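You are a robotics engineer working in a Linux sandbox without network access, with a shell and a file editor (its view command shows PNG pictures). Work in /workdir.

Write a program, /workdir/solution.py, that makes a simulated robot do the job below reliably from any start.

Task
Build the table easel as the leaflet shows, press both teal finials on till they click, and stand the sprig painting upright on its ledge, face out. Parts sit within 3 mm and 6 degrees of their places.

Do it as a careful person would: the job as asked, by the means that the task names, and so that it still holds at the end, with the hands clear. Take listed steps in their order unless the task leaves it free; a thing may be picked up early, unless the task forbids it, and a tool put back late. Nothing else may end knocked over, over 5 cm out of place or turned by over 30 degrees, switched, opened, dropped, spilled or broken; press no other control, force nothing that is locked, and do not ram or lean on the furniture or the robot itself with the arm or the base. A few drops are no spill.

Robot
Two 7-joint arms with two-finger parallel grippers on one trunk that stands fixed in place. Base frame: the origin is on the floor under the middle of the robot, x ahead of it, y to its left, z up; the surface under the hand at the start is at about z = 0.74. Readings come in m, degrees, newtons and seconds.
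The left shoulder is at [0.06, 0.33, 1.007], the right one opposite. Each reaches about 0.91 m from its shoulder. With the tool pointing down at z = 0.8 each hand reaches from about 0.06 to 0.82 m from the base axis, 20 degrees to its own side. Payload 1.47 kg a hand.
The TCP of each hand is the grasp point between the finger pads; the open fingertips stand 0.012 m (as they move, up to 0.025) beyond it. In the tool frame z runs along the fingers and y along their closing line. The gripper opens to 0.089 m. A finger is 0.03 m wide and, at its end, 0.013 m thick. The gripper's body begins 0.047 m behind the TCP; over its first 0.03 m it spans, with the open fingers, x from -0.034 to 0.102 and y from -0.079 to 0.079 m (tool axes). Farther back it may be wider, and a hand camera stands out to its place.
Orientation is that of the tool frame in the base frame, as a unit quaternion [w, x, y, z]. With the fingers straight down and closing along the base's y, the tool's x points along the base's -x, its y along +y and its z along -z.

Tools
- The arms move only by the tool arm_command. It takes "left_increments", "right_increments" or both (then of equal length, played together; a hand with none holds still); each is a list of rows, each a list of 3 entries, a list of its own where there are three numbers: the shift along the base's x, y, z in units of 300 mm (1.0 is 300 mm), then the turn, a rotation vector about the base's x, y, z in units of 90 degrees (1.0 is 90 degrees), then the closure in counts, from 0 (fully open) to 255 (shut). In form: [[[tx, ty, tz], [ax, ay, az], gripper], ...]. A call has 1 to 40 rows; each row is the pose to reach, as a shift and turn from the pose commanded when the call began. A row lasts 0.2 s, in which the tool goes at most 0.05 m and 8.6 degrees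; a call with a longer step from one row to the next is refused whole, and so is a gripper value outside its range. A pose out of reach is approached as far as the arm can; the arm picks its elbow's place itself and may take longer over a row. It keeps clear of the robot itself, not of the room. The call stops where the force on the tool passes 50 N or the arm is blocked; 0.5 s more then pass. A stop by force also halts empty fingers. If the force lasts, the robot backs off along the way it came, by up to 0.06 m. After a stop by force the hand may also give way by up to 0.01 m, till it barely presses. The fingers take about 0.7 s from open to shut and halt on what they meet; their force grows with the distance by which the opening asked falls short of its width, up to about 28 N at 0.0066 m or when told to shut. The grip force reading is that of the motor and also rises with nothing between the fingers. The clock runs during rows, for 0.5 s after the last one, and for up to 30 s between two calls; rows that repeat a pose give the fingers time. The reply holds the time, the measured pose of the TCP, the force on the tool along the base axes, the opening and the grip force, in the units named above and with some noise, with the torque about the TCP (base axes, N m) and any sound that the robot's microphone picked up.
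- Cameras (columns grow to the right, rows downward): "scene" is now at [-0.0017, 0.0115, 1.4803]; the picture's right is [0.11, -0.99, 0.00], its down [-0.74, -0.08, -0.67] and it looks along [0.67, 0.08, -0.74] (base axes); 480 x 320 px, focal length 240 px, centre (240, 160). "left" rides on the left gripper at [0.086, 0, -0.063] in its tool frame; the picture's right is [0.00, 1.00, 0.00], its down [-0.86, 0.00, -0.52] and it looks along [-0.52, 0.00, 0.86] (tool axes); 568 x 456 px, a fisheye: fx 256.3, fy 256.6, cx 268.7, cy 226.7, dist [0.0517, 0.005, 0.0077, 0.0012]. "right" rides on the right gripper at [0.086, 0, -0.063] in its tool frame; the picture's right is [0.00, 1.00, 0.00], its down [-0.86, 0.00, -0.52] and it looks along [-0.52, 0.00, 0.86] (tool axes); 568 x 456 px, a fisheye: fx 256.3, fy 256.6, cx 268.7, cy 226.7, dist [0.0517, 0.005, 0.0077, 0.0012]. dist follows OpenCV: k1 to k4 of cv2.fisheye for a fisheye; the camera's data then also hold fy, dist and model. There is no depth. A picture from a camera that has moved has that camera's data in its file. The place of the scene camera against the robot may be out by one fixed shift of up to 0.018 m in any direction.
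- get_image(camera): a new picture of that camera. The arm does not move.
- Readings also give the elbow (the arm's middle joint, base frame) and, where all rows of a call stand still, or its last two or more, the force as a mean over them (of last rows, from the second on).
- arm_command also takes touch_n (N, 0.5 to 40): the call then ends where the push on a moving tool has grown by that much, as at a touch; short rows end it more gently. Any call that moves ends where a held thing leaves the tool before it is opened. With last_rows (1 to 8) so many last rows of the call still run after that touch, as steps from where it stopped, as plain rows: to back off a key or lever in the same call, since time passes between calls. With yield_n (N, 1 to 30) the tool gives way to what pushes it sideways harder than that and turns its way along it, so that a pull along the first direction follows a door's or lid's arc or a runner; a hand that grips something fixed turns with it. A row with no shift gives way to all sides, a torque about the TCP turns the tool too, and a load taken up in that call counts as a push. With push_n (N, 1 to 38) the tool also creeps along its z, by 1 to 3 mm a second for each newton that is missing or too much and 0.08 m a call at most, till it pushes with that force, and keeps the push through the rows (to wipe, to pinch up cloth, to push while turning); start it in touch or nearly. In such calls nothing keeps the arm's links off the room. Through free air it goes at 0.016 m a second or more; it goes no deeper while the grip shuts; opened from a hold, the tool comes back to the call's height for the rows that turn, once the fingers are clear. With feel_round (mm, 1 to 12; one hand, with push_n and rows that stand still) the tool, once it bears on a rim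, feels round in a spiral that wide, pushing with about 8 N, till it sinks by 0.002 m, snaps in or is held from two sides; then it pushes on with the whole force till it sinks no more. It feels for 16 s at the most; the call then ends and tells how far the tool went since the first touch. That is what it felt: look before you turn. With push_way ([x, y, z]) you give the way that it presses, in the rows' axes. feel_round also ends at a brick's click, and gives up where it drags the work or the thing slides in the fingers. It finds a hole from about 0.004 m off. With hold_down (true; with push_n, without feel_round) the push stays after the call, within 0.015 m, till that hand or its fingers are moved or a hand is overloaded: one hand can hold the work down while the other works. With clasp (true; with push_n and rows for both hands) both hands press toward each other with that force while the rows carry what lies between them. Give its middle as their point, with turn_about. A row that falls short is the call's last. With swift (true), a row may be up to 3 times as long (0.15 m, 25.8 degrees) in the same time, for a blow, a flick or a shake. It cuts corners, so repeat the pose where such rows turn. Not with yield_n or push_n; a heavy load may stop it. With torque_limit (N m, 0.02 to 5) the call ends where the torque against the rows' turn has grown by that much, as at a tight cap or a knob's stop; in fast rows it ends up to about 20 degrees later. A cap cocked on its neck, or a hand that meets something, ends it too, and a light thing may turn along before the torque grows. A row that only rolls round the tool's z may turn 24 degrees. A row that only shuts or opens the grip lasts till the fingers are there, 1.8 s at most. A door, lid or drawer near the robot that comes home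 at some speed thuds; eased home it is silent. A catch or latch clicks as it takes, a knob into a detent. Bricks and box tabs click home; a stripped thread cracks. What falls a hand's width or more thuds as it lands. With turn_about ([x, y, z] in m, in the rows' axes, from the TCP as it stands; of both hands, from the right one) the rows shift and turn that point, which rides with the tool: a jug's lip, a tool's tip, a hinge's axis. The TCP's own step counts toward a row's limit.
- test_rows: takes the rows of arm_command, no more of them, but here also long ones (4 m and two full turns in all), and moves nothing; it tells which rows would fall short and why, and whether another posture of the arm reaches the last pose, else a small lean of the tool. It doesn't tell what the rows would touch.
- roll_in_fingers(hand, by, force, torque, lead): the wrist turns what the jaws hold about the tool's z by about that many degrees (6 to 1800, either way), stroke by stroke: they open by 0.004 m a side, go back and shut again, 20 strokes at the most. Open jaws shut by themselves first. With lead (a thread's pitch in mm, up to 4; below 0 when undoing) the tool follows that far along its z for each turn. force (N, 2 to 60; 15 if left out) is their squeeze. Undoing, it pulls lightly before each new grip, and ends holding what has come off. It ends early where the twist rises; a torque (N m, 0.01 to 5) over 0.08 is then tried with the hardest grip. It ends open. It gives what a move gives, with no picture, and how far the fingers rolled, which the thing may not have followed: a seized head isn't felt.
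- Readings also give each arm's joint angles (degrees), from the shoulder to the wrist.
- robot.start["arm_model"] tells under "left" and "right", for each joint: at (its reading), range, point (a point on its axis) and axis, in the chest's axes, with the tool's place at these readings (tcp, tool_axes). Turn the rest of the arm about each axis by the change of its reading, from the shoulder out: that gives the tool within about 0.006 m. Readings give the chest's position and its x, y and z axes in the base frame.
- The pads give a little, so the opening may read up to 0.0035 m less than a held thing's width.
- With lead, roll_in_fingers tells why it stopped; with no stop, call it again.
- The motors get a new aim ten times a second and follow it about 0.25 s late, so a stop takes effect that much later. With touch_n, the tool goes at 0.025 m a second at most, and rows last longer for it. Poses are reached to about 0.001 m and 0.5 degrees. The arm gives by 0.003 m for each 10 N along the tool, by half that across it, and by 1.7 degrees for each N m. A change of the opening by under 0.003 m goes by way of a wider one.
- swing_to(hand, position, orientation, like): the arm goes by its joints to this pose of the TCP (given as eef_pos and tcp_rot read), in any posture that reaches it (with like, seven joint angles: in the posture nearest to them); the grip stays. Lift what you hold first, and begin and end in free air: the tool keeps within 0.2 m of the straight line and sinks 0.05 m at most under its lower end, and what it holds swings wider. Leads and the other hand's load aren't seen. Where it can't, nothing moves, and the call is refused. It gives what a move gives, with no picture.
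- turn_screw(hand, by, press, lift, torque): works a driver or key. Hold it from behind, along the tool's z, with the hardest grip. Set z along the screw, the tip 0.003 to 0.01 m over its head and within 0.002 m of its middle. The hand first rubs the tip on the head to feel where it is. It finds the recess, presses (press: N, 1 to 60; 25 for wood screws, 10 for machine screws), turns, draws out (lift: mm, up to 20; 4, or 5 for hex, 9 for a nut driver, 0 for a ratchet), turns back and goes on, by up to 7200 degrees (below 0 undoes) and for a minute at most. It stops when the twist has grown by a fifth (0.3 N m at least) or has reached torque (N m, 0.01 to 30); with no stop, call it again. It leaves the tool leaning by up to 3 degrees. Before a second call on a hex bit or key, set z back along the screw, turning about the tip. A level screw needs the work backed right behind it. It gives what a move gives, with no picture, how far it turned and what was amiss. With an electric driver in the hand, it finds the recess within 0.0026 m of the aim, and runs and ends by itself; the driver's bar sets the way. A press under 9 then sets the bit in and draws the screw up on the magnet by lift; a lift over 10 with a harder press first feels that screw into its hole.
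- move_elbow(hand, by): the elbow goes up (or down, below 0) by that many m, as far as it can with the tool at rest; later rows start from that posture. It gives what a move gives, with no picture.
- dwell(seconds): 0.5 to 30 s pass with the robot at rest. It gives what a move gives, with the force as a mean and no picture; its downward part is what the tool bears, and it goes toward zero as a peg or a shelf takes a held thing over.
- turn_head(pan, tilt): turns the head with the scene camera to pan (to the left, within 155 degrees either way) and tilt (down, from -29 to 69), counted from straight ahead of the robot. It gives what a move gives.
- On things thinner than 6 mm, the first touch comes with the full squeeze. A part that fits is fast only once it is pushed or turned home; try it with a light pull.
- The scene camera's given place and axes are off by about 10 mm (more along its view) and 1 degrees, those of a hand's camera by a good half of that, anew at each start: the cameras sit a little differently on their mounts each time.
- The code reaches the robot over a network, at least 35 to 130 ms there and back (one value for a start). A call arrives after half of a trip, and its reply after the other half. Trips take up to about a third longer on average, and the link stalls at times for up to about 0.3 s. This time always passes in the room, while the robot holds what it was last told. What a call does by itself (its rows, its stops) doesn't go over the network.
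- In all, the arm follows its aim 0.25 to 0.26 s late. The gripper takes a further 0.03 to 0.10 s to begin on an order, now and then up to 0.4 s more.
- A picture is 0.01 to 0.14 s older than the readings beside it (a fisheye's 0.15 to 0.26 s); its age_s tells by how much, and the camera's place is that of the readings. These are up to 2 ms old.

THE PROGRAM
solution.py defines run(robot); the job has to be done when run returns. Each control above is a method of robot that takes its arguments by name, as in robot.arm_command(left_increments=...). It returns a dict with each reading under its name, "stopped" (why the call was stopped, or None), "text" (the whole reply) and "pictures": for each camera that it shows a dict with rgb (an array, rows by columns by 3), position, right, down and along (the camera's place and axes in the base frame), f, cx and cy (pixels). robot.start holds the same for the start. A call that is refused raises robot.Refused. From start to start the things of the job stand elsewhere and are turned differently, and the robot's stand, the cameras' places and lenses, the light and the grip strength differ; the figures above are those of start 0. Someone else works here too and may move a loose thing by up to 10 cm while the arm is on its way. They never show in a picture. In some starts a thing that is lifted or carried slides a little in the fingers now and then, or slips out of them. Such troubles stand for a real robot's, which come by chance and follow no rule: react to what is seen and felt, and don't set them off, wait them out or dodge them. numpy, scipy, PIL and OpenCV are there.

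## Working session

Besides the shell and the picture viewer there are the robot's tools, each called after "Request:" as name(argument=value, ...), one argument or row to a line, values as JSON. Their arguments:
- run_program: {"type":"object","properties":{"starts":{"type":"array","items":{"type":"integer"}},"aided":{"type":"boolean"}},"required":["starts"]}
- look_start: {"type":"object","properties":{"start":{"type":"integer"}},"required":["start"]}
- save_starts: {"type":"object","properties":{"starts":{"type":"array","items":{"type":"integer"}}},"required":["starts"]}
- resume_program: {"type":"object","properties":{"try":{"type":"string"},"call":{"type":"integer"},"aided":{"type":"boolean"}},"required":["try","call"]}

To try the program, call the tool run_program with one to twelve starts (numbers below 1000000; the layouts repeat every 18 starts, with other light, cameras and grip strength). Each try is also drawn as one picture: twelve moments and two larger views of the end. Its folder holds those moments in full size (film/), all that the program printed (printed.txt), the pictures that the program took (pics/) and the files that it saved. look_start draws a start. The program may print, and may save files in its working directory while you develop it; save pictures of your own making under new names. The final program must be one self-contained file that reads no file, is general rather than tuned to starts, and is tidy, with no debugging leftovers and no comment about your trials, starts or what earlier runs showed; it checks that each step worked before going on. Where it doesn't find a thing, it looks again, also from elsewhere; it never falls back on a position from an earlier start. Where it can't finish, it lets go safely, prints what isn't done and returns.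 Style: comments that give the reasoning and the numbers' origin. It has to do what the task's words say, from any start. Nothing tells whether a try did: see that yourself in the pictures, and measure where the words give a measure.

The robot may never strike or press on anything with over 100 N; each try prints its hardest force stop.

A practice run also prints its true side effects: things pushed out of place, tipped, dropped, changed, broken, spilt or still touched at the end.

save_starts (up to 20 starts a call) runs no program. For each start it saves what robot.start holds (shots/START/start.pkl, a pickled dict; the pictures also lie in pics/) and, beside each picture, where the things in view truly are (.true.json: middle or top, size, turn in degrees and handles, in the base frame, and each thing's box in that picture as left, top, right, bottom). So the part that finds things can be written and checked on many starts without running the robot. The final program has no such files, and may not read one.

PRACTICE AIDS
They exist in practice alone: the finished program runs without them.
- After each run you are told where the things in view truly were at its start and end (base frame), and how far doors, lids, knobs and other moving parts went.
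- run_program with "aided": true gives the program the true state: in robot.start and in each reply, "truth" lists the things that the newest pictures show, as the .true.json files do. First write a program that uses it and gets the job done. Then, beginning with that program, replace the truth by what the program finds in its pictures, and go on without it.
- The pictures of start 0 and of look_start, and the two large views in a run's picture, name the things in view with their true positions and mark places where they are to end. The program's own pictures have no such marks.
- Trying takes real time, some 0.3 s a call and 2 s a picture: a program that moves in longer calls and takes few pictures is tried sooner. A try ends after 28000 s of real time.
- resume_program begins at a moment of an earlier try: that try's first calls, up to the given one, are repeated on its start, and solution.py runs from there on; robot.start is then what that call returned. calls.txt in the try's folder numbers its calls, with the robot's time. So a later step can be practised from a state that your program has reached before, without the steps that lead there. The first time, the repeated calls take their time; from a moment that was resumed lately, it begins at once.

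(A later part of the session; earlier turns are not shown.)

```bash
cd /workdir; wc -l src/*.py; ls dev runs | head -80
```

```text
  328 src/a_geom.py
  124 src/b_view.py
  183 src/c_arm.py
  299 src/d_see.py
  230 src/e_world.py
  190 src/f_plan.py
  440 src/g_job.py
 1794 total
dev:
ba.py
build.sh
calib.py
cam.py
data.py
dbg.py
ed.py
grid.py
kin.py
lib0.py
lib1.py
mont.py
mounts.pkl
summ.py
t1.py
t10.py
t11.py
t12.py
t13.py
t14.py
t2.py
t3.py
t4.py
t5.py
t6.py
t7.py
t8.py
t9.py
t_cal.py
z_collect.py
z_debug.py
z_t1.py
z_t2.py
z_t3.py

runs:
002_start8
003_start8
004_start8
005_start8
006_start8
007_start8
008_start8
009_start8
010_start8
011_start8
012_start10
013_start10
014_start10
015_start0
015_start1
015_start12
015_start7
016_start0
016_start11
016_start13
016_start14
016_start15
016_start17
016_start2
016_start3
016_start4
016_start5
016_start6
016_start9
017_start9
018_start0
019_start0
020_start0
021_start0
022_start0
023_start1
023_start2
023_start3
023_start4
```

```bash
cd /workdir; cat src/a_geom.py src/b_view.py
```

```text
"""Build the table easel of the leaflet and stand the painting on it.

The hand cameras first calibrate their own mounts and map the table. Each part is then found by
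fitting its edges to pictures, picked, measured again in the fingers, aligned with its slot or pegs
and lowered by touch. After every move the program looks at what is really there and does the first
step of the leaflet that is still open, so a part that was moved, slid or fell is simply taken anew.

Lengths are in metres and angles in degrees unless a name or comment says otherwise. A pose is a
4 x 4 matrix. The sizes of the kit and of the gripper were measured in calibrated hand pictures.
"""
import copy
import functools
import itertools
import time

import cv2
import numpy as np
from scipy.optimize import least_squares
from scipy.spatial import ConvexHull
from scipy.spatial.transform import Rotation

MM = 0.001
X, Y, Z = np.eye(3)


class Trouble(Exception):
    """A step did not go as planned; the job looks again and retries."""


# ---------------------------------------------------------------- poses

def pose(rotation=np.eye(3), position=(0, 0, 0)):
    T = np.eye(4)
    T[:3, :3], T[:3, 3] = rotation, position
    return T


def shift(*offset):
    return pose(position=np.ravel(offset))


def turn(axis, degrees):
    return pose(Rotation.from_rotvec(np.asarray(axis) * degrees, degrees=True).as_matrix())


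def inverse(T):
    return pose(T[:3, :3].T, -T[:3, :3].T @ T[:3, 3])


def apply(T, points):
    return np.asarray(points) @ T[:3, :3].T + T[:3, 3]


def unit(v):
    return v / (np.linalg.norm(v, axis=-1, keepdims=True) + 1e-12)


def rotation_between(A, B):
    """Rotation vector (degrees, base axes) that turns pose A into pose B."""
    return Rotation.from_matrix(B[:3, :3] @ A[:3, :3].T).as_rotvec(degrees=True)


def angle_between(A, B):
    return np.linalg.norm(rotation_between(A, B))


def distance(A, B):
    return np.linalg.norm(A[:3, 3] - B[:3, 3])


def heading(T):
    return np.degrees(np.arctan2(T[1, 0], T[0, 0]))


def tilt(T):
    """Angle between a pose's z axis and the vertical."""
    return np.degrees(np.arccos(np.clip(T[2, 2], -1, 1)))


def level(position, yaw):
    return shift(position) @ turn(Z, yaw)


def between(A, B, step, degrees):
    """Poses from A (left out) to B, none farther than step and degrees from the one before."""
    offset, rotation = B[:3, 3] - A[:3, 3], rotation_between(A, B)
    count = int(np.ceil(max(np.linalg.norm(offset) / step, np.linalg.norm(rotation) / degrees, 1e-9)))
    return [pose(turn(rotation, s)[:3, :3] @ A[:3, :3], A[:3, 3] + s * offset)
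            for s in np.arange(1, count + 1) / count]


def along(poses, step, degrees):
    return [T for A, B in zip(poses, poses[1:]) for T in between(A, B, step, degrees)]


# ---------------------------------------------------------------- shapes

class Solid:
    """A convex body: its corners and its face planes (outward normal, offset)."""

    def __init__(self, corners, planes=None):
        self.corners = np.asarray(corners, float)
        if planes is None:
            planes = np.unique(ConvexHull(self.corners).equations.round(7), axis=0)
        self.planes = planes
        self.low, self.high = self.corners.min(0), self.corners.max(0)

    def moved(self, T):
        normals = self.planes[:, :3] @ T[:3, :3].T
        return Solid(apply(T, self.corners), np.c_[normals, self.planes[:, 3] - normals @ T[:3, 3]])

    def gap(self, points):
        """How far points are outside (a lower bound near corners); below 0 inside."""
        return (points @ self.planes[:, :3].T + self.planes[:, 3]).max(-1)

    def hides(self, points, eye, grow):
        """Which lines of sight from the points to the eye pass through the body, grown by grow."""
        start = points @ self.planes[:, :3].T + self.planes[:, 3] - grow
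        fall = start - (self.planes[:, :3] @ eye + self.planes[:, 3] - grow)
        crossing = start / np.where(np.abs(fall) < 1e-9, 1e-9, fall)
        enter = np.where(fall > -1e-9, crossing, 0).max(1)
        leave = np.where(fall > -1e-9, 1, crossing).min(1)
        return np.maximum(enter, 0) < np.minimum(leave, 1)

    def skin(self, spacing):
        """Points all over the surface, about spacing apart."""
        points = []
        for a, b, c in self.corners[ConvexHull(self.corners).simplices]:
            n = int(max(np.linalg.norm([a - b, b - c, c - a], axis=1)) / spacing) + 1
            i, j = np.tril_indices(n + 1)
            points.append(a + np.outer(i / n, b - a) + np.outer(j / n, c - b))
        points = np.vstack([self.corners] + points)
        keep = np.unique(np.round(points / spacing), axis=0, return_index=True)[1]
        return np.vstack([self.corners, points[keep]])


def box(xs, ys, zs):
    """A block between the given limits, in mm."""
    return Solid(np.array(list(itertools.product(xs, ys, zs))) * MM)


def prism(profile, ys):
    """A convex profile of (x, z) points drawn out along y, in mm."""
    return Solid(np.array([(x, y, z) for x, z in profile for y in ys]) * MM)


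def ring(x, y, z, radius, count=16):
    angles = np.arange(count) * 2 * np.pi / count
    return np.c_[x + radius * np.cos(angles), y + radius * np.sin(angles), np.full(count, z)] * MM


def rectangle(xs, ys, z):
    return np.array([(xs[0], ys[0], z), (xs[1], ys[0], z), (xs[1], ys[1], z), (xs[0], ys[1], z)]) * MM


def loop(corners):
    return list(zip(corners, np.roll(corners, -1, axis=0)))


def prism_edges(profile, half):
    faces = [np.array([(x, y, z) for x, z in profile]) * MM for y in (-half, half)]
    return loop(faces[0]) + loop(faces[1]) + list(zip(*faces))


class Shape:
    """A rigid part: convex solids, its sharp edges, and round pieces whose outline depends on the view."""

    def __init__(self, name, solids, edges, rounds=()):
        self.name, self.rounds = name, [Solid(np.vstack(rings)) for rings in rounds]
        self.solids = solids + self.rounds
        self.corners = np.vstack([s.corners for s in self.solids])
        self.middle = (self.corners.min(0) + self.corners.max(0)) / 2
        samples = []
        for a, b in edges:
            length = np.linalg.norm(b - a) / MM
            count = max(1, round(length / 3), min(7, round(length / 1.7)))   # short edges get more than their share
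            samples += [(a + (b - a) * (i + 0.5) / count, unit(b - a)) for i in range(count)]
        self.points, self.tangents = np.reshape(samples, (-1, 2, 3)).transpose(1, 0, 2)

    def skin(self):
        return np.vstack([s.skin(6 * MM) for s in self.solids])

    def at(self, T):
        return [s.moved(T) for s in self.solids]

    def joined(self, members):
        """This part and others, given with their poses in its frame, as one rigid thing."""
        whole = copy.copy(self)
        for shape, T in members:
            whole.solids, whole.rounds = whole.solids + shape.at(T), whole.rounds + [s.moved(T) for s in shape.rounds]
            whole.corners = np.vstack([whole.corners, apply(T, shape.corners)])
            whole.points = np.vstack([whole.points, apply(T, shape.points)])
            whole.tangents = np.vstack([whole.tangents, shape.tangents @ T[:3, :3].T])
        return whole

    def outline(self, eye):
        """Points and tangents of the edges that an eye (in the part's frame) can see."""
        points, tangents = [self.points], [self.tangents]
        for piece in self.rounds:
            sight = unit(piece.corners.mean(0) - eye)
            across = np.linalg.svd(sight[None])[2][1:]
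            rays = piece.corners - eye
            flat = (rays @ across.T) / (rays @ sight)[:, None]
            rim = piece.corners[ConvexHull(flat).vertices]
            spans = np.roll(rim, -1, axis=0) - rim
            counts = np.maximum(1, np.rint(np.linalg.norm(spans, axis=1) / (2.5 * MM))).astype(int)
            index = np.repeat(np.arange(len(rim)), counts)
            share = (np.arange(len(index)) - (np.cumsum(counts) - counts)[index] + 0.5) / counts[index]
            points.append(rim[index] + spans[index] * share[:, None])
            tangents.append(unit(spans[index]))
        points, tangents = np.vstack(points), np.vstack(tangents)
        seen = ~np.any([s.hides(points, eye, -0.15 * MM) for s in self.solids], axis=0)
        return points[seen], tangents[seen]


# The kit, in mm. Each part's frame is level when the part is in its place, with x away from the
# viewer of the finished easel and the origin on the face that it rests on (the base: its top).
SPAN = 42                  # slots, pegs and holes are this far to either side of the middle
TOE_PEG = (-28.5, 0, 22)   # foot of a side's short peg, on which the ledge sits
TOP_PEG = (24, 0, 150)     # foot of its long peg, which passes through the rail into a finial
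RAIL_THICK = 12
LEDGE_FLOOR, LEDGE_LIP = 12, -10    # top of the ledge's floor; inner face of its lip


def make_kit():
    def holes(z):
        return loop(ring(0, SPAN, z, 4.6)) + loop(ring(0, -SPAN, z, 4.6))

    def block(xs, half, zs):
        return prism_edges([(xs[0], zs[0]), (xs[1], zs[0]), (xs[1], zs[1]), (xs[0], zs[1])], half)

    def peg(foot, height):
        x, y, z = foot
        return [ring(x, y, z, 4), ring(x, y, z + height - 1.3, 4), ring(x, y, z + height, 2.7)]

    slots = [e for y in (-SPAN, SPAN) for e in loop(rectangle((-24.6, 24.6), (y - 6.6, y + 6.6), 0))]
    base = Shape("base", [box((-60, 60), (-80, 80), (-18, 0))], block((-60, 60), 80, (-18, 0)) + slots)

    plate = [(45.5, 22), (36, 150), (12, 150), (-18, 35), (-18, 22)]
    profile = plate + [(-45.5, 22), (-45.5, 0), (-24, 0), (-24, -12), (24, -12), (24, 0), (45.5, 0)]
    side = Shape("side", [prism(plate, (-6, 6)), box((-45.5, 45.5), (-6, 6), (0, 22)),
                          box((-24, 24), (-6, 6), (-12, 0))],
                 prism_edges(profile, 6), [peg(TOE_PEG, 9.5), peg(TOP_PEG, 20)])

    profile = [(-17, 0), (10, 0), (10, LEDGE_FLOOR), (LEDGE_LIP, LEDGE_FLOOR), (LEDGE_LIP, 21), (-17, 21)]
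    ledge = Shape("ledge", [box((-17, 10), (-75, 75), (0, LEDGE_FLOOR)), box((-17, LEDGE_LIP), (-75, 75), (0, 21))],
                  prism_edges(profile, 75) + holes(0) + holes(LEDGE_FLOOR))

    rail = Shape("rail", [box((-12, 12), (-66, 66), (0, RAIL_THICK))],
                 block((-12, 12), 66, (0, RAIL_THICK)) + holes(0) + holes(RAIL_THICK))

    rings = [ring(0, 0, z, r, 24) for z, r in ((0, 9), (8, 9), (13.5, 11.5), (17.5, 11.5), (23, 7))]
    finial = Shape("finial", [], [], [rings[:2], rings[1:4], rings[3:]])

    # A wooden panel with the painted sheet on its front; it is the panel's edges that show clearly.
    painting = Shape("painting", [box((-5, 6), (-51, 51), (0, 102)), box((-6, -5), (-49, 49), (2, 100))],
                     block((-5, 6), 51, (0, 102)))

    # The board: origin in the middle of its top. Its blocks hold the sides and the painting upright,
    # and the leaflet leans backwards behind it.
    solids, edges = [], loop(rectangle((-160, 160), (-390, 390), 0))
    for y in (-190, 190):
        solids.append(box((-110, -10), (y - 20, y + 20), (0, 16)))
        edges += loop(rectangle((-110, -10), (y - 20, y + 20), 16))
    solids += [box(xs, (-315, -245), (0, 22)) for xs in ((58, 68), (82, 92))]
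    solids.append(prism([(172, -6), (263, 262), (370, -6)], (-212, 212)))
    return base, side, ledge, rail, finial, painting, Shape("board", solids, edges)


BASE, SIDE, LEDGE, RAIL, FINIAL, PAINTING, BOARD = make_kit()
BOARD_SLAB = box((-160, 160), (-390, 390), (-40, 0))
TABLE_SLAB = box((-1000, 1000), (-1500, 1500), (-300, -6))
SIDE_BLOCKS = [shift(-60 * MM, y * MM, 16 * MM) for y in (190, -190)]   # a side in its block, on the board
PAINTING_BLOCK = shift(75 * MM, -280 * MM, 4 * MM)


# ---------------------------------------------------------------- the gripper's shape

FULL_OPENING = 0.0888


def tip_reach(opening):
    """How far the fingertips stand beyond the TCP: they swing on links (measured by touching the board)."""
    return np.interp(opening, [0, 0.012, 0.027, 0.04, 0.06, FULL_OPENING],
                     [0.0245, 0.0252, 0.0252, 0.0239, 0.0211, 0.0125])


@functools.lru_cache(maxsize=None)
def hand_shape(opening_mm):
    """The gripper in the tool frame; the first two solids are the pads."""
    tip, gap = tip_reach(opening_mm * MM) / MM, opening_mm / 2

    def finger(sign, outline):
        return Solid(np.array([(x, sign * (gap + out), tip - back) for out, back in outline for x in (-15, 15)]) * MM)

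    def section(z, thick, wide, corner):
        return [(sx * x, sy * y, z) for sx in (-1, 1) for sy in (-1, 1)
                for x, y in ((thick, wide - corner), (thick - corner, wide))]

    solids = [finger(sign, [(0, 0), (13, 0), (13, 37), (0, 37)]) for sign in (-1, 1)]
    solids += [finger(sign, [(0, 35), (13, 35), (32, 53), (32, 66), (0, 72)]) for sign in (-1, 1)]
    solids += [Solid(np.array(section(-45, 28, 54, 6) + section(-100, 33, 52, 12)
                              + section(-155, 38, 43, 20)) * MM),
               Solid(np.vstack([ring(0, 0, -150, 40), ring(0, 0, -200, 42)])),   # flange
               box((-10, 10), (-56, 56), (-174, -152)),                          # its plug
               box((-9, 9), (-82, 82), (-88, -43)),                              # outer links
               box((-61, -30), (-18, 18), (-122, -80)),                          # box on the back
               box((64, 114), (-18, 18), (-104, -54)),                           # camera
               prism([(30, -132), (30, -112), (85, -80), (85, -100)], (-9, 9))]  # its stalk
    return Shape("hand", solids, [])


def hand_at(opening):
    return hand_shape(round(opening / MM))


def clearance(points, solids, enough=0.03):
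    """The least gap between points and solids, or enough where it is more."""
    low, high, least = points.min(0) - enough, points.max(0) + enough, enough
    for solid in solids:
        if (solid.low < high).all() and (solid.high > low).all():
            near = points[((points > solid.low - enough) & (points < solid.high + enough)).all(1)]
            if len(near):
                least = min(least, solid.gap(near).min())
    return least


# ---------------------------------------------------------------- pictures

class View:
    """A picture with its camera; a hand's picture also knows where the gripper hides the room."""

    def __init__(self, picture, tool=None, opening=FULL_OPENING, mount=None):
        self.rgb = np.asarray(picture["rgb"], np.float32)
        self.focal = np.array([picture["f"], picture.get("fy", picture["f"])])
        self.centre, self.dist = np.array([picture["cx"], picture["cy"]]), picture.get("dist")
        axes = np.transpose([picture["right"], picture["down"], picture["along"]])
        self.pose = pose(Rotation.from_matrix(axes).as_matrix(), picture["position"])
        self.tool, self.opening, self.widened = tool, opening, {}
        if mount is not None:
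            self.remount(mount)

    def remount(self, mount):
        """Place the camera by the tool's reading and its mount: that is truer than its stated place."""
        self.pose = self.tool @ mount

    @property
    def eye(self):
        return self.pose[:3, 3]

    def bend(self, angle):
        """The fisheye's image radius (in focal lengths) for an angle off its axis, as cv2.fisheye has it."""
        square, (k1, k2, k3, k4) = angle * angle, self.dist
        return angle * (1 + square * (k1 + square * (k2 + square * (k3 + square * k4))))

    def project(self, points):
        local = (points - self.eye) @ self.pose[:3, :3]
        if self.dist is None:
            return local[..., :2] / np.maximum(local[..., 2:], 1e-3) * self.focal + self.centre
        radius = np.hypot(local[..., 0], local[..., 1]) + 1e-12
        scale = self.bend(np.arctan2(radius, local[..., 2])) / radius
        return local[..., :2] * scale[..., None] * self.focal + self.centre

    def rays(self, pixels):
        flat = (pixels - self.centre) / self.focal
        depth = np.ones(flat.shape[:-1])
        if self.dist is not None:
            radius, angles = np.linalg.norm(flat, axis=-1) + 1e-9, np.linspace(0, 1.55, 400)
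            depth = radius / np.tan(np.interp(radius, self.bend(angles), angles))
        return unit(np.concatenate([flat, depth[..., None]], -1)) @ self.pose[:3, :3].T

    def sample(self, image, pixels, method=cv2.INTER_LINEAR):
        """Values of an image at rows of pixels; 0 outside it."""
        pixels = np.asarray(pixels, np.float32)
        return cv2.remap(image, pixels[..., 0], pixels[..., 1], method)

    def open_view(self):
        """1 where the picture shows the room: inside the lens's circle (63 degrees) and beside the gripper."""
        mask = np.zeros(self.rgb.shape[:2], np.uint8)
        mask[3:-3, 3:-3] = 1
        if self.tool is not None:
            lens = np.zeros_like(mask)
            cv2.circle(lens, tuple(self.centre.astype(int).tolist()), int(self.bend(1.1) * self.focal[0]), 1, -1)
            mask &= lens
            for solid in hand_at(self.opening).solids[:5] + hand_at(self.opening).solids[7:8]:
                for a, b, c in solid.corners[ConvexHull(solid.corners).simplices]:
                    rim = np.vstack([np.linspace(a, b, 6), np.linspace(b, c, 6), np.linspace(c, a, 6)])
                    cv2.fillPoly(mask, [self.project(apply(self.tool, rim)).round().astype(np.int32)], 0)
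            mask = cv2.erode(mask, np.ones((5, 5), np.uint8))
        return mask

    def sees(self, points, solids=(), grow=1.0 * MM):
        """Which points are in the open part of the picture and not behind one of the solids."""
        if not len(points):
            return np.zeros(0, bool)
        seen = self.sample(self.open_view, self.project(points)[None], cv2.INTER_NEAREST)[0] > 0
        low, high = np.minimum(points.min(0), self.eye) - abs(grow), np.maximum(points.max(0), self.eye) + abs(grow)
        for solid in solids:
            if (solid.low < high).all() and (solid.high > low).all():
                seen[seen] = ~solid.hides(points[seen], self.eye, grow)
        return seen

    def smooth(self):
        return cv2.GaussianBlur(self.rgb, (0, 0), 0.6)

    def edges(self):
        return edge_maps(self.smooth)

    def edges_near(self, reach):
        """The edge maps, widened so that an edge still counts from about reach pixels away."""
        reach = int(np.clip(round(reach), 0, 9))
        if reach not in self.widened:
            self.widened[reach] = widen(self.edges, reach)
        return self.widened[reach]


BINS = 12          # directions that an edge map tells apart
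FAINT = 0.022      # slope (share of the local brightness a pixel) that counts half; wood grain stays under it


def firmness(slope):
    return slope ** 2 / (slope ** 2 + FAINT ** 2)


def edge_maps(image):
    """For each direction of the normal, how firmly (0 to 255) each pixel lies on such an edge."""
    light = cv2.GaussianBlur(image.mean(2), (0, 0), 3) + 25
    gx, gy = (cv2.Sobel(image, -1, dx, 1 - dx, scale=1 / 8) for dx in (1, 0))
    cosine, sine = (gx * gx - gy * gy).mean(2), 2 * (gx * gy).mean(2)
    power = np.hypot(cosine, sine) + 1e-9
    crest = np.minimum(1.5 * power / cv2.dilate(power, None), 1)   # thins a strong edge to its middle
    firm = 255 * firmness(np.sqrt(power) / light) * crest
    return np.array([firm * np.maximum((cosine * float(np.cos(a)) + sine * float(np.sin(a))) / power, 0) ** 4
                     for a in np.arange(BINS) * 2 * np.pi / BINS], np.uint8)


def widen(maps, reach):
    if not reach:
        return maps
    disc = cv2.getStructuringElement(cv2.MORPH_ELLIPSE, (2 * ((reach + 1) // 2) + 1,) * 2)
    return np.array([cv2.GaussianBlur(cv2.dilate(m, disc), (0, 0), 0.6 * reach) for m in maps])


def direction_bin(dx, dy):
    """The edge map that belongs to an edge which runs along (dx, dy)."""
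    return np.rint(np.arctan2(dx, -dy) * BINS / np.pi).astype(int) % BINS
```

```bash
cd /workdir; cat src/c_arm.py src/d_see.py
```

```text
# ---------------------------------------------------------------- arms

FINGERS_DOWN = pose(np.diag([1.0, -1.0, -1.0]))   # camera on the far side: the wrist's last joint is mid-range


class Chain:
    """An arm's kinematics from the model in robot.start; angles in radians."""

    def __init__(self, model, chest):
        self.zero = np.radians(model["at"])
        self.low, self.high = np.radians(model["range"]).T
        self.points, self.axes = apply(chest, model["point"]), unit(np.array(model["axis"])) @ chest[:3, :3].T
        self.tool = chest @ pose(Rotation.from_matrix(np.transpose(model["tool_axes"])).as_matrix(), model["tcp"])
        self.skews = [np.cross(np.eye(3), axis) for axis in self.axes]
        self.shoulder = self.points[0]
        # Places to work at keep this far from the joints' ends, for the robot picks its elbow a little
        # differently and a straightened arm gets stuck. Ways between them may use up a third of that.
        self.margins = np.radians([[10, 10, 10, 42, 10, 10, 24], [10, 10, 10, 6, 10, 10, 24]])

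    def forward(self, q):
        """The tool's pose, and a point on and the direction of each joint's axis."""
        R, t, points, axes = np.eye(3), np.zeros(3), np.empty((7, 3)), np.empty((7, 3))
        for i, (angle, skew) in enumerate(zip(q - self.zero, self.skews)):
            points[i], axes[i] = R @ self.points[i] + t, R @ self.axes[i]
            R = R @ (np.eye(3) + np.sin(angle) * skew + (1 - np.cos(angle)) * skew @ skew)
            t = points[i] - R @ self.points[i]
        return pose(R, t) @ self.tool, points, axes

    def solve(self, T, q, rounds=12, strict=True):
        """Joint angles near q for the pose T, with the elbow kept up; None if there are none."""
        weight, margins = np.array([1, 1, 1, 0.3, 0.3, 0.3]), self.margins * (1 if strict else 0.67)
        for count in range(rounds):
            tool, points, axes = self.forward(q)
            error = np.r_[T[:3, 3] - tool[:3, 3], np.radians(rotation_between(tool, T))] * weight
            if count and np.linalg.norm(error) < 0.001:
                return q
            jacobian = np.vstack([np.cross(axes, tool[:3, 3] - points).T, axes.T]) * weight[:, None]
            back = jacobian.T @ np.linalg.inv(jacobian @ jacobian.T + 1e-4 * np.eye(6))
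            change = back @ error
            if count < rounds / 2:
                change -= (np.eye(7) - back @ jacobian)[:, 2] * 0.3 * q[2]
            q = np.clip(q + change * min(1, 0.4 / (np.abs(change).max() + 1e-9)),
                        self.low + margins[0], self.high - margins[1])
        return None

    def roll(self, T):
        """How far the tool is turned from the direction in which the arm reaches out to it."""
        x, y, _ = T[:3, 3] - self.shoulder
        yaw = np.arctan2(T[1, 0] + T[0, 1], T[0, 0] - T[1, 1])
        return (np.arctan2(y, x) - yaw + np.pi) % (2 * np.pi) - np.pi

    def near(self, T):
        """A quick test that rules out poses far out of reach: the wrist lies some 0.24 m behind the TCP."""
        return np.linalg.norm(apply(T, (0, 0, -0.24)) - self.shoulder) < 0.73

    def natural(self, T, strict=True):
        """The plain elbow-up posture for a pose, or None."""
        x, y, _ = T[:3, 3] - self.shoulder
        mirror = np.sign(self.axes[0, 2])   # the left arm's odd joints count backwards
        guess = np.array([np.arctan2(y, x) * mirror, 0.1, 0, 1.8, 0, 1.3, self.roll(T) * mirror])
        return self.solve(T, guess, 24, strict) if self.near(T) else None

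    def within_reach(self, T):
        """The pose, drawn in toward the shoulder as far as need be; None if 0.2 m won't do."""
        inward = unit((self.shoulder - T[:3, 3]) * (1, 1, 0))
        return next((P for P in (shift(inward * d) @ T for d in np.arange(0, 0.21, 0.02))
                     if self.natural(P) is not None), None)

    def halfway(self, A, B):
        """The pose between two, turned the way round that the wrist can go."""
        T = pose(turn(rotation_between(A, B), 0.5)[:3, :3] @ A[:3, :3], (A[:3, 3] + B[:3, 3]) / 2)
        if abs(self.roll(T) - (self.roll(A) + self.roll(B)) / 2) > np.pi / 2:
            T = T @ turn(Z, 180)
        return T

    def wrist(self, q):
        """Centres of balls of 55 mm radius that cover the wrist and the forearm."""
        _, points, axes = self.forward(q)
        over_flange = points[6] + axes[6] * ((points[5] - points[6]) @ axes[6])
        return np.vstack([np.linspace(over_flange, points[5], 3), np.linspace(points[5], points[3], 6)[1:]])


class Arm:
    """One arm: its readings, the pose it was last told, and its basic moves."""

    def __init__(self, robot, readings, name):
        self.robot, self.readings, self.name = robot, readings, name
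        self.sign = 1 if name == "left" else -1
        chest = pose(np.transpose(readings["chest axes"]), readings["chest position"])
        self.chain = Chain(robot.start["arm_model"][name], chest)
        self.aim, self.closure = self.tool, 0
        self.mount = None   # the camera's pose in the tool frame, once calibrated
        self.heard = ""
        self.rest = level((0.33, 0.52 * self.sign, 1.1), 30 * self.sign) @ FINGERS_DOWN

    def reading(self, key):
        return np.array(self.readings[f"{self.name}_{key}"], float)

    @property
    def tool(self):
        return pose(Rotation.from_quat(np.roll(self.reading("tcp_rot"), -1)).as_matrix(), self.reading("eef_pos"))

    @property
    def opening(self):
        return float(self.reading("width"))

    @property
    def joints(self):
        return np.radians(self.reading("joint angles"))

    def note(self, reply):
        self.readings.update(reply)
        self.heard += " ".join(line for line in reply["text"].splitlines() if line.startswith("heard"))
        return reply

    def play(self, poses, **options):
        """Go through poses, one a row. Returns why the arm stopped early, or None."""
        for first in range(0, len(poses), 40):
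            part = poses[first:first + 40]
            rows = [[((T[:3, 3] - self.aim[:3, 3]) / 0.3).tolist(), (rotation_between(self.aim, T) / 90).tolist(),
                     self.closure] for T in part]
            reply = self.note(self.robot.arm_command(**{self.name + "_increments": rows}, **options))
            why = reply["stopped"] or ("out of reach" if "out of reach" in reply["text"] else None)
            if not why:
                self.aim = part[-1]
                continue
            self.aim = self.tool
            if "row's line" in reply["text"]:   # after a touch the aim stays on the way, beside the tool
                way = along([part[0]] + part, 0.2 * MM, 0.5)
                self.aim = min(way, key=lambda T: distance(T, self.aim))
            return why
        return None

    def move(self, *poses, step=0.04, **options):
        """Go straight from pose to pose; the last row is repeated so that the arm is at rest afterwards."""
        rows = along([self.aim, *poses], step, min(7.5, step * 250))
        return self.play(rows + rows[-1:], **options)

    def travel(self, *poses, step=0.04):
        far = distance(self.aim, poses[-1]) > 0.06
        why = self.move(*poses, step=step)
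        if why:
            raise Trouble(f"the {self.name} arm stopped: {why}")
        if far:   # rows count from the robot's own aim, which a stop leaves a little unknown: learn it back
            self.aim = shift(0.3 * (self.tool[:3, 3] - self.aim[:3, 3])) @ self.aim

    def feel(self, target, force, step=2 * MM):
        """Creep to a pose; True if something was touched on the way."""
        why = self.move(target, step=step, touch_n=force)
        if why and "as much as was asked" not in why:
            raise Trouble(f"the {self.name} arm stopped: {why}")
        return bool(why)

    def settle(self, target, within, point=(0, 0, 0)):
        """Bring a point of the tool closely to its place: the joints stick by about 1 mm, the readings show it."""
        for _ in range(4):
            error = apply(target, point) - apply(self.tool, point)
            twist = rotation_between(self.tool, target)
            if np.linalg.norm(error * (1, 1, 0.4)) < within and np.linalg.norm(twist) < 0.5:
                return
            aim = pose(turn(twist, 0.7 * (np.linalg.norm(twist) > 0.25))[:3, :3] @ self.aim[:3, :3])
            aim[:3, 3] = apply(self.aim, point) + 0.7 * error - apply(aim, point)
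            self.travel(aim, step=0.01)

    def grip(self, opening):
        closure = int(np.clip(round(255 * (1 - opening / FULL_OPENING)), 0, 255))
        if closure != self.closure:
            self.closure = closure
            self.play([self.aim] * 3)

    def swing(self, T):
        """Take the plain posture at a pose in free air."""
        q = self.chain.natural(T)
        self.note(self.robot.swing_to(hand=self.name, position=T[:3, 3].tolist(), like=np.degrees(q).tolist(),
                                      orientation=np.roll(Rotation.from_matrix(T[:3, :3]).as_quat(), 1).tolist()))
        self.aim = self.tool

    def look(self):
        time.sleep(0.4)   # a picture is a quarter second old: the arm must have been at rest by then
        picture = self.note(self.robot.get_image(camera=self.name))["pictures"][self.name]
        return View(picture, self.tool, self.opening, self.mount)


# ---------------------------------------------------------------- calibration

def ground_grid(low, high, step):
    """Points (rows along y, columns along x) of a level patch, at z = 0."""
    xs, ys = np.meshgrid(np.arange(low[0], high[0], step), np.arange(low[1], high[1], step))
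    return np.stack([xs, ys, 0 * xs], -1)


def match_patches(views, grid, reach):
    """Pairs of views and the points of a level grid at which both show the same bit of texture."""
    half, flats, masks, pairs = 10, [], [], []
    for view in views:
        pixels = view.project(grid)
        flat = np.log(np.maximum(view.sample(view.rgb.mean(2), pixels, cv2.INTER_CUBIC), 0) + 12)
        mask = view.sample(view.open_view, pixels, cv2.INTER_NEAREST)
        mask[np.linalg.norm(grid - view.eye, axis=2) > 0.45] = 0   # too coarse from farther away
        flats.append(cv2.GaussianBlur(flat, (0, 0), 0.9) - cv2.GaussianBlur(flat, (0, 0), 5))
        masks.append(cv2.erode(mask, np.ones((2 * half + 5,) * 2, np.uint8)))
    wide = half + reach
    for i, flat in enumerate(flats):
        corners = cv2.goodFeaturesToTrack(flat, 250, 0.002, 14, mask=masks[i], blockSize=9)
        for (x, y), j in itertools.product([] if corners is None else corners[:, 0].astype(int), range(len(views))):
            if j == i or not masks[j][y, x] or min(x, y, flat.shape[1] - 1 - x, flat.shape[0] - 1 - y) < wide:
                continue
            likeness = cv2.matchTemplate(flats[j][y - wide:y + wide + 1, x - wide:x + wide + 1],
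                                         flat[y - half:y + half + 1, x - half:x + half + 1], cv2.TM_CCOEFF_NORMED)
            _, best, _, (a, b) = cv2.minMaxLoc(likeness)
            if best < 0.8 or min(a, b) == 0 or max(a, b) == 2 * reach:
                continue
            n = likeness[b - 1:b + 2, a - 1:a + 2].astype(float)
            cross = (n[0, 2] + n[2, 0] - n[0, 0] - n[2, 2]) / 4
            sharpness = np.array([[2 * best - n[1, 0] - n[1, 2], cross], [cross, 2 * best - n[0, 1] - n[2, 1]]])
            if np.linalg.eigvalsh(sharpness)[0] > 0.02:   # a spot, not a line
                peak = np.linalg.solve(sharpness, [n[1, 2] - n[1, 0], n[2, 1] - n[0, 1]]) / 2 + (a - reach, b - reach)
                pairs.append((i, j, *grid[y, x], *(grid[y, x] + np.r_[peak, 0] * (grid[0, 1, 0] - grid[0, 0, 0]))))
    pairs = np.reshape(pairs, (-1, 8))
    return pairs[:, 0].astype(int), pairs[:, 1].astype(int), pairs[:, 2:5], pairs[:, 5:]


def calibrate(views, height):
    """A hand camera's true mount: the one with which sight lines to the same spots meet best.

    Also returns the share of lines that then meet within 0.5 mm, as a check.
    """
    eyes = np.array([view.eye for view in views])
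    grid = ground_grid(eyes.min(0) - 0.2, eyes.max(0) + 0.2, MM) + height * Z
    stated, change = inverse(views[0].tool) @ views[0].pose, np.zeros(6)

    def mount(change):
        return stated @ shift(change[:3]) @ turn(change[3:], np.degrees(1))

    def cameras():
        return np.array([view.pose[:3, :3] for view in views]), np.array([view.eye for view in views])

    def misses(change):
        for view in views:
            view.remount(mount(change))
        axes, eyes = cameras()
        a, b = np.einsum("nij,nj->ni", axes[first], sight_a), np.einsum("nij,nj->ni", axes[second], sight_b)
        across_a, across_b = np.cross(eyes[second] - eyes[first], a), np.cross(eyes[second] - eyes[first], b)
        miss = (across_a * b).sum(1) / np.sqrt((across_a ** 2 + across_b ** 2).sum(1) + 1e-12)
        return np.r_[miss / MM, change * np.repeat([25, 20], 3)]   # a weak pull toward the stated mount

    for reach, scales in ((24, (1.5, 0.5)), (5, (0.2,)), (4, (0.2,))):
        first, second, spot_a, spot_b = match_patches(views, grid, reach)
        axes, eyes = cameras()
        sight_a = np.einsum("ni,nij->nj", spot_a - eyes[first], axes[first])
        sight_b = np.einsum("ni,nij->nj", spot_b - eyes[second], axes[second])
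        for scale in scales:
            change = least_squares(misses, change, loss="cauchy", f_scale=scale, x_scale=MM).x
        met = np.abs(misses(change)[:-6]) < 0.5
    return mount(change), met.sum() / max(len(met), 100)


# ---------------------------------------------------------------- fitting a part to pictures

def moves(steps, frame):
    """Rigid motions from rows of (shift, rotation vector in degrees), given in a frame's axes about its origin."""
    T = np.tile(np.eye(4), (len(steps), 1, 1))
    T[:, :3, :3], T[:, :3, 3] = Rotation.from_rotvec(steps[:, 3:], degrees=True).as_matrix(), steps[:, :3]
    return frame @ T @ inverse(frame)


def visible_edges(shape, T, views, others):
    """For the nearest views that show some of a part: the view and the edge points and tangents (part's frame)."""
    found = []
    for view in sorted(views, key=lambda view: distance(view.pose, T)):
        if len(found) == 5 and shape is not BOARD:
            break
        if not view.sees(apply(T, np.vstack([shape.corners, shape.points]))).any():
            continue
        points, tangents = shape.outline(apply(inverse(T), view.eye))
        sight = unit(apply(T, points) - view.eye)
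        seen = view.sees(apply(T, points), others) & (np.abs((tangents @ T[:3, :3].T * sight).sum(1)) < 0.95)
        if seen.sum() >= 8:
            found.append((view, points[seen], tangents[seen]))
    return found


def rate(poses, edges, reach):
    """How well each of many poses lays the edges on edges of the pictures (0 to 1), give or take reach."""
    total, count = np.zeros(len(poses)), 0
    thin = max(1, sum(len(points) for _, points, _ in edges) // 160)
    for view, points, tangents in edges:
        places = points[::thin] @ poses[:, :3, :3].transpose(0, 2, 1) + poses[:, None, :3, 3]
        pixels = view.project(places)
        way = view.project(places + MM * tangents[::thin] @ poses[:, :3, :3].transpose(0, 2, 1)) - pixels
        maps = view.edges_near(reach * view.focal[0] / np.linalg.norm(places[0].mean(0) - view.eye))
        u, v = (np.clip(np.rint(pixels[..., k]).astype(int), 0, maps.shape[2 - k] - 1) for k in (0, 1))
        total += (maps[direction_bin(way[..., 0], way[..., 1]), v, u] * view.open_view[v, u]).sum(1)
        count += u.shape[1]
    return total / (255 * max(count, 1))


def nearest_edges(view, places, tangents, reach):
    """For points of a model edge: their normals in the picture, and the way to and firmness of the edge there."""
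    pixels = view.project(places)
    way = unit(view.project(places + MM * tangents) - pixels)
    normals = way[:, ::-1] * (1, -1)
    offsets = np.arange(-2.5 * reach - 1.5, 2.5 * reach + 1.51, 0.5)
    lines = pixels[:, None] + offsets[:, None] * normals[:, None]
    strips = np.array([view.sample(view.smooth, lines + k * way[:, None], cv2.INTER_CUBIC) for k in (-1.2, 0, 1.2)])
    profile = strips.mean(0)
    slope = np.sqrt(((profile[:, 2:] - profile[:, :-2]) ** 2).mean(2))
    lengthwise = np.sqrt(((strips[2] - strips[0]) ** 2).mean(2))[:, 2:-2] / 2.4
    left, middle, right = slope[:, :-2], slope[:, 1:-1], slope[:, 2:]
    firm = firmness(np.maximum(middle - lengthwise, 0) / (profile.mean((1, 2))[:, None] + 25))
    firm *= (middle >= left) & (middle > right)
    offset = offsets[2:-2] + 0.25 * (right - left) / np.maximum(2 * middle - left - right, 1e-6)
    pick = np.arange(len(places)), (firm * np.sqrt(middle) * np.exp(-0.5 * (offset / reach) ** 2)).argmax(1)
    return normals, np.clip(offset[pick], -3 * reach, 3 * reach), firm[pick]


class Fit:
    """A part's pose, the share of its visible edges that the pictures bear out, and how many points that was."""

    def __init__(self, T, support=0.0, count=0):
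        self.pose, self.support, self.count = T, support, count


def refine(shape, T, views, others, guess, spread, frame):
    """Slide the part's edges onto the nearest ones in the pictures, held near the guess by its spread."""
    for reach in (2.0, 2.0, 1.2, 1.2, 0.8, 0.8):
        if reach > 1.5:
            edges = visible_edges(shape, T, views, others)
        if not edges:
            return Fit(T)
        change = inverse(frame) @ T @ inverse(guess) @ frame
        rows, wanted = [np.diag(1 / spread)], [-np.r_[change[:3, 3], rotation_between(np.eye(4), change)] / spread]
        borne = []
        for view, points, tangents in edges:
            places = apply(T, points)
            normals, offset, firm = nearest_edges(view, places, tangents @ T[:3, :3].T, reach)
            nudged = [apply(M, places) for M in moves(np.diag(np.repeat([0.1 * MM, 0.1], 3)), frame)]
            slopes = ((view.project(np.array(nudged)) - view.project(places)) * normals).sum(2).T
            # Errors of neighbouring points go together, so each counts as if it were 1.2 pixels unsure.
            weight = np.sqrt(firm) / (1 + (offset / reach) ** 2) / 1.2
            rows.append(slopes / np.repeat([0.1 * MM, 0.1], 3) * weight[:, None])
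            wanted.append(offset * weight)
            borne.append(firm * np.exp(-0.5 * (offset / 0.8) ** 2))
        T = moves(np.linalg.lstsq(np.vstack(rows), np.concatenate(wanted), rcond=None)[0][None], frame)[0] @ T
    borne = np.concatenate(borne)
    return Fit(T, borne.mean(), len(borne))


def locate(shape, guess, views, others, spread, frame=None):
    """The pose near a guess that fits the pictures best.

    spread is how unsure the guess is: shifts in mm, then turns, in the axes and about the origin of frame
    (left out: the base's axes, the part's middle). A cloud of poses is narrowed down round by round.
    """
    frame = shift(apply(guess, shape.middle)) if frame is None else frame
    spread = np.asarray(spread, float) * np.repeat([MM, 1], 3)
    edges = visible_edges(shape, guess, views, others)
    if not edges:
        return Fit(guess)
    arm = apply(inverse(frame) @ guess, shape.corners)
    effect = np.r_[1, 1, 1, [np.radians(np.linalg.norm(np.cross(axis, arm), axis=1).mean()) for axis in np.eye(3)]]
    wide = spread * effect > 0.8 * MM
    random, steps, scatter = np.random.default_rng(0), np.zeros((1, 6)), spread * wide
    while (scatter * effect).max() > 0.8 * MM:
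        steps = np.vstack([steps, steps[random.integers(len(steps), size=900)] + random.normal(size=(900, 6)) * scatter])
        reach = (scatter * effect).max() * 0.3
        merit = rate(moves(steps, frame) @ guess, edges, reach) - 0.006 * ((steps / spread) ** 2).sum(1)
        kept, best = [], merit.max()
        while len(kept) < 8 and merit.max() > best - 0.12:   # the best, but not all from one peak
            kept.append(merit.argmax())
            merit[np.linalg.norm((steps - steps[kept[-1]]) * effect, axis=1) < 2 * reach] = -np.inf
        steps, scatter = steps[kept], np.minimum(scatter, 1.3 * reach / effect)
    fits = [refine(shape, T, views, others, guess, spread, frame) for T in moves(steps[:3], frame) @ guess]
    return max(fits, key=lambda fit: fit.support)


def track(shape, guess, views, others, near, far, frame=None):
    """As locate, for a part that most likely has not moved (near) but may have (far)."""
    kept, moved = (locate(shape, guess, views, others, spread, frame) for spread in (near, far))
    return moved if moved.support > kept.support + 0.03 else kept


def redness(shape, T, views, others):
    """How much redder than green a part looks (logarithm of the ratio)."""
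    values = []
    for view in views:
        points = apply(T, shape.skin)
        points = points[view.sees(points, others + shape.at(T), -0.5 * MM)]
        if len(points):
            colours = view.sample(view.smooth, view.project(points)[None])[0] + 5
            values += np.log(colours[:, 0] / colours[:, 1]).tolist()
    return np.median(values or [0])


# ---------------------------------------------------------------- searching the table

def peaks(scores, count, apart):
    """Rows and columns of the highest values of a map, at least apart cells from each other."""
    scores, found = scores.copy(), []
    for _ in range(count):
        _, _, _, (column, row) = cv2.minMaxLoc(scores)
        found.append((row, column))
        cv2.circle(scores, (column, row), apart, -1.0, -1)
    return found


class Sweep:
    """Pictures redrawn as seen from straight above at chosen heights, to look for parts all over the table."""
    STEP = 3 * MM

    def __init__(self, views, ground):
        self.views, self.ground = views, ground
        self.edges = functools.lru_cache(maxsize=None)(functools.partial(self.layer, self.edge_layers))

    @staticmethod
    def edge_layers(flat):
        return widen(edge_maps(flat), 1)

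    def layer(self, measure, height):
        """A measure of the redrawn pictures, averaged over those that show each spot."""
        total, weights, places = 0, 0.02, self.ground + height * Z
        for view in self.views:
            pixels = view.project(places)
            seen = cv2.erode(view.sample(view.open_view, pixels, cv2.INTER_NEAREST), None)
            steep = unit(view.eye - places)[..., 2]   # slanting views are coarse and often blocked
            weight = (seen * np.maximum(steep, 0) ** 3).astype(np.float32)
            total, weights = total + measure(view.sample(view.smooth, pixels)) * weight, weights + weight
        return total / weights

    def by_edges(self, shape, rest, count):
        """Poses in which a part, resting as in rest, explains most edges."""
        points, tangents = shape.outline(apply(inverse(rest), Z))
        points, tangents = apply(rest, points), tangents @ rest[:3, :3].T
        chosen = np.flatnonzero((np.abs(tangents[:, 2]) < 0.3) & (points[:, 2] > 3 * MM))
        rows, columns = self.ground.shape[:2]
        rim = int(np.linalg.norm(points[:, :2], axis=1).max() / self.STEP) + 2
        heights = np.round(points[chosen, 2] / (4 * MM)) * 4 * MM
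        maps = {h: np.pad(self.edges(h), ((0, 0), (rim, rim), (rim, rim))) for h in set(heights)}
        # A long straight edge in the room is no part: the ends and holes must be there as well as the flanks.
        main = max(tangents[chosen], key=lambda way: (np.abs(tangents[chosen] @ way) > 0.97).sum())
        flank = (np.abs(tangents[chosen] @ main) > 0.97).astype(int)
        best, best_yaw = np.zeros((rows, columns), np.float32), np.zeros((rows, columns))
        for yaw in range(0, 360, 4):
            T, totals = turn(Z, yaw), np.zeros((2, rows, columns), np.float32)
            cells = np.rint(apply(T, points[chosen]) / self.STEP).astype(int) + rim
            bins = direction_bin(*apply(T, tangents[chosen]).T[:2])
            for (u, v, _), k, h, group in zip(cells, bins, heights, flank):
                totals[group] += maps[h][k, v:v + rows, u:u + columns]
            score = np.sqrt(totals.prod(0) / max(np.bincount(flank).prod(), 1)) / 255
            best_yaw[score > best] = yaw
            best = np.maximum(best, score)
        return [level(self.ground[cell], best_yaw[cell]) @ rest for cell in peaks(best, count, 7)]

    def board(self):
        """The board's rough pose, from the largest blue patch, or None if no patch has the board's size."""
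        def blue(flat):
            red, _, blue = cv2.split(flat + 8)
            return (blue - red) / (blue + red)

        blueness = self.layer(blue, 0)   # judged against the bluest tenth, since the colour cast varies
        patch = (blueness > np.percentile(blueness, 90) - 0.08).astype(np.uint8)
        patch = cv2.morphologyEx(patch, cv2.MORPH_OPEN, np.ones((5, 5)))
        patch = cv2.morphologyEx(patch, cv2.MORPH_CLOSE, np.ones((17, 17)))   # bridges the parts that lie on it
        rims = cv2.findContours(patch, cv2.RETR_EXTERNAL, cv2.CHAIN_APPROX_SIMPLE)[0]
        if not rims:
            return None
        middle, size, angle = cv2.minAreaRect(max(rims, key=cv2.contourArea))
        if np.abs(np.sort(size) * self.STEP - (0.32, 0.78)).max() > 0.07:
            return None
        yaw = (angle + 90 * (size[0] > size[1]) + 90) % 180 - 90
        return level(self.ground[0, 0] + np.r_[middle, 0] * self.STEP, yaw)

    def teal_spots(self, count):
        """Where something teal lies: green well over red and, unlike on the blue board, as strong as blue."""
        def teal(flat):
            red, green, blue = cv2.split(flat + 8)
            return np.clip((green - red) / (green + red) - np.maximum(blue - green, 0) / (blue + green), 0, 1)

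        scores = cv2.GaussianBlur(self.layer(teal, 15 * MM), (0, 0), 2)
        return [self.ground[cell] for cell in peaks(scores, count, 8) if scores[cell] > 0.06]
```

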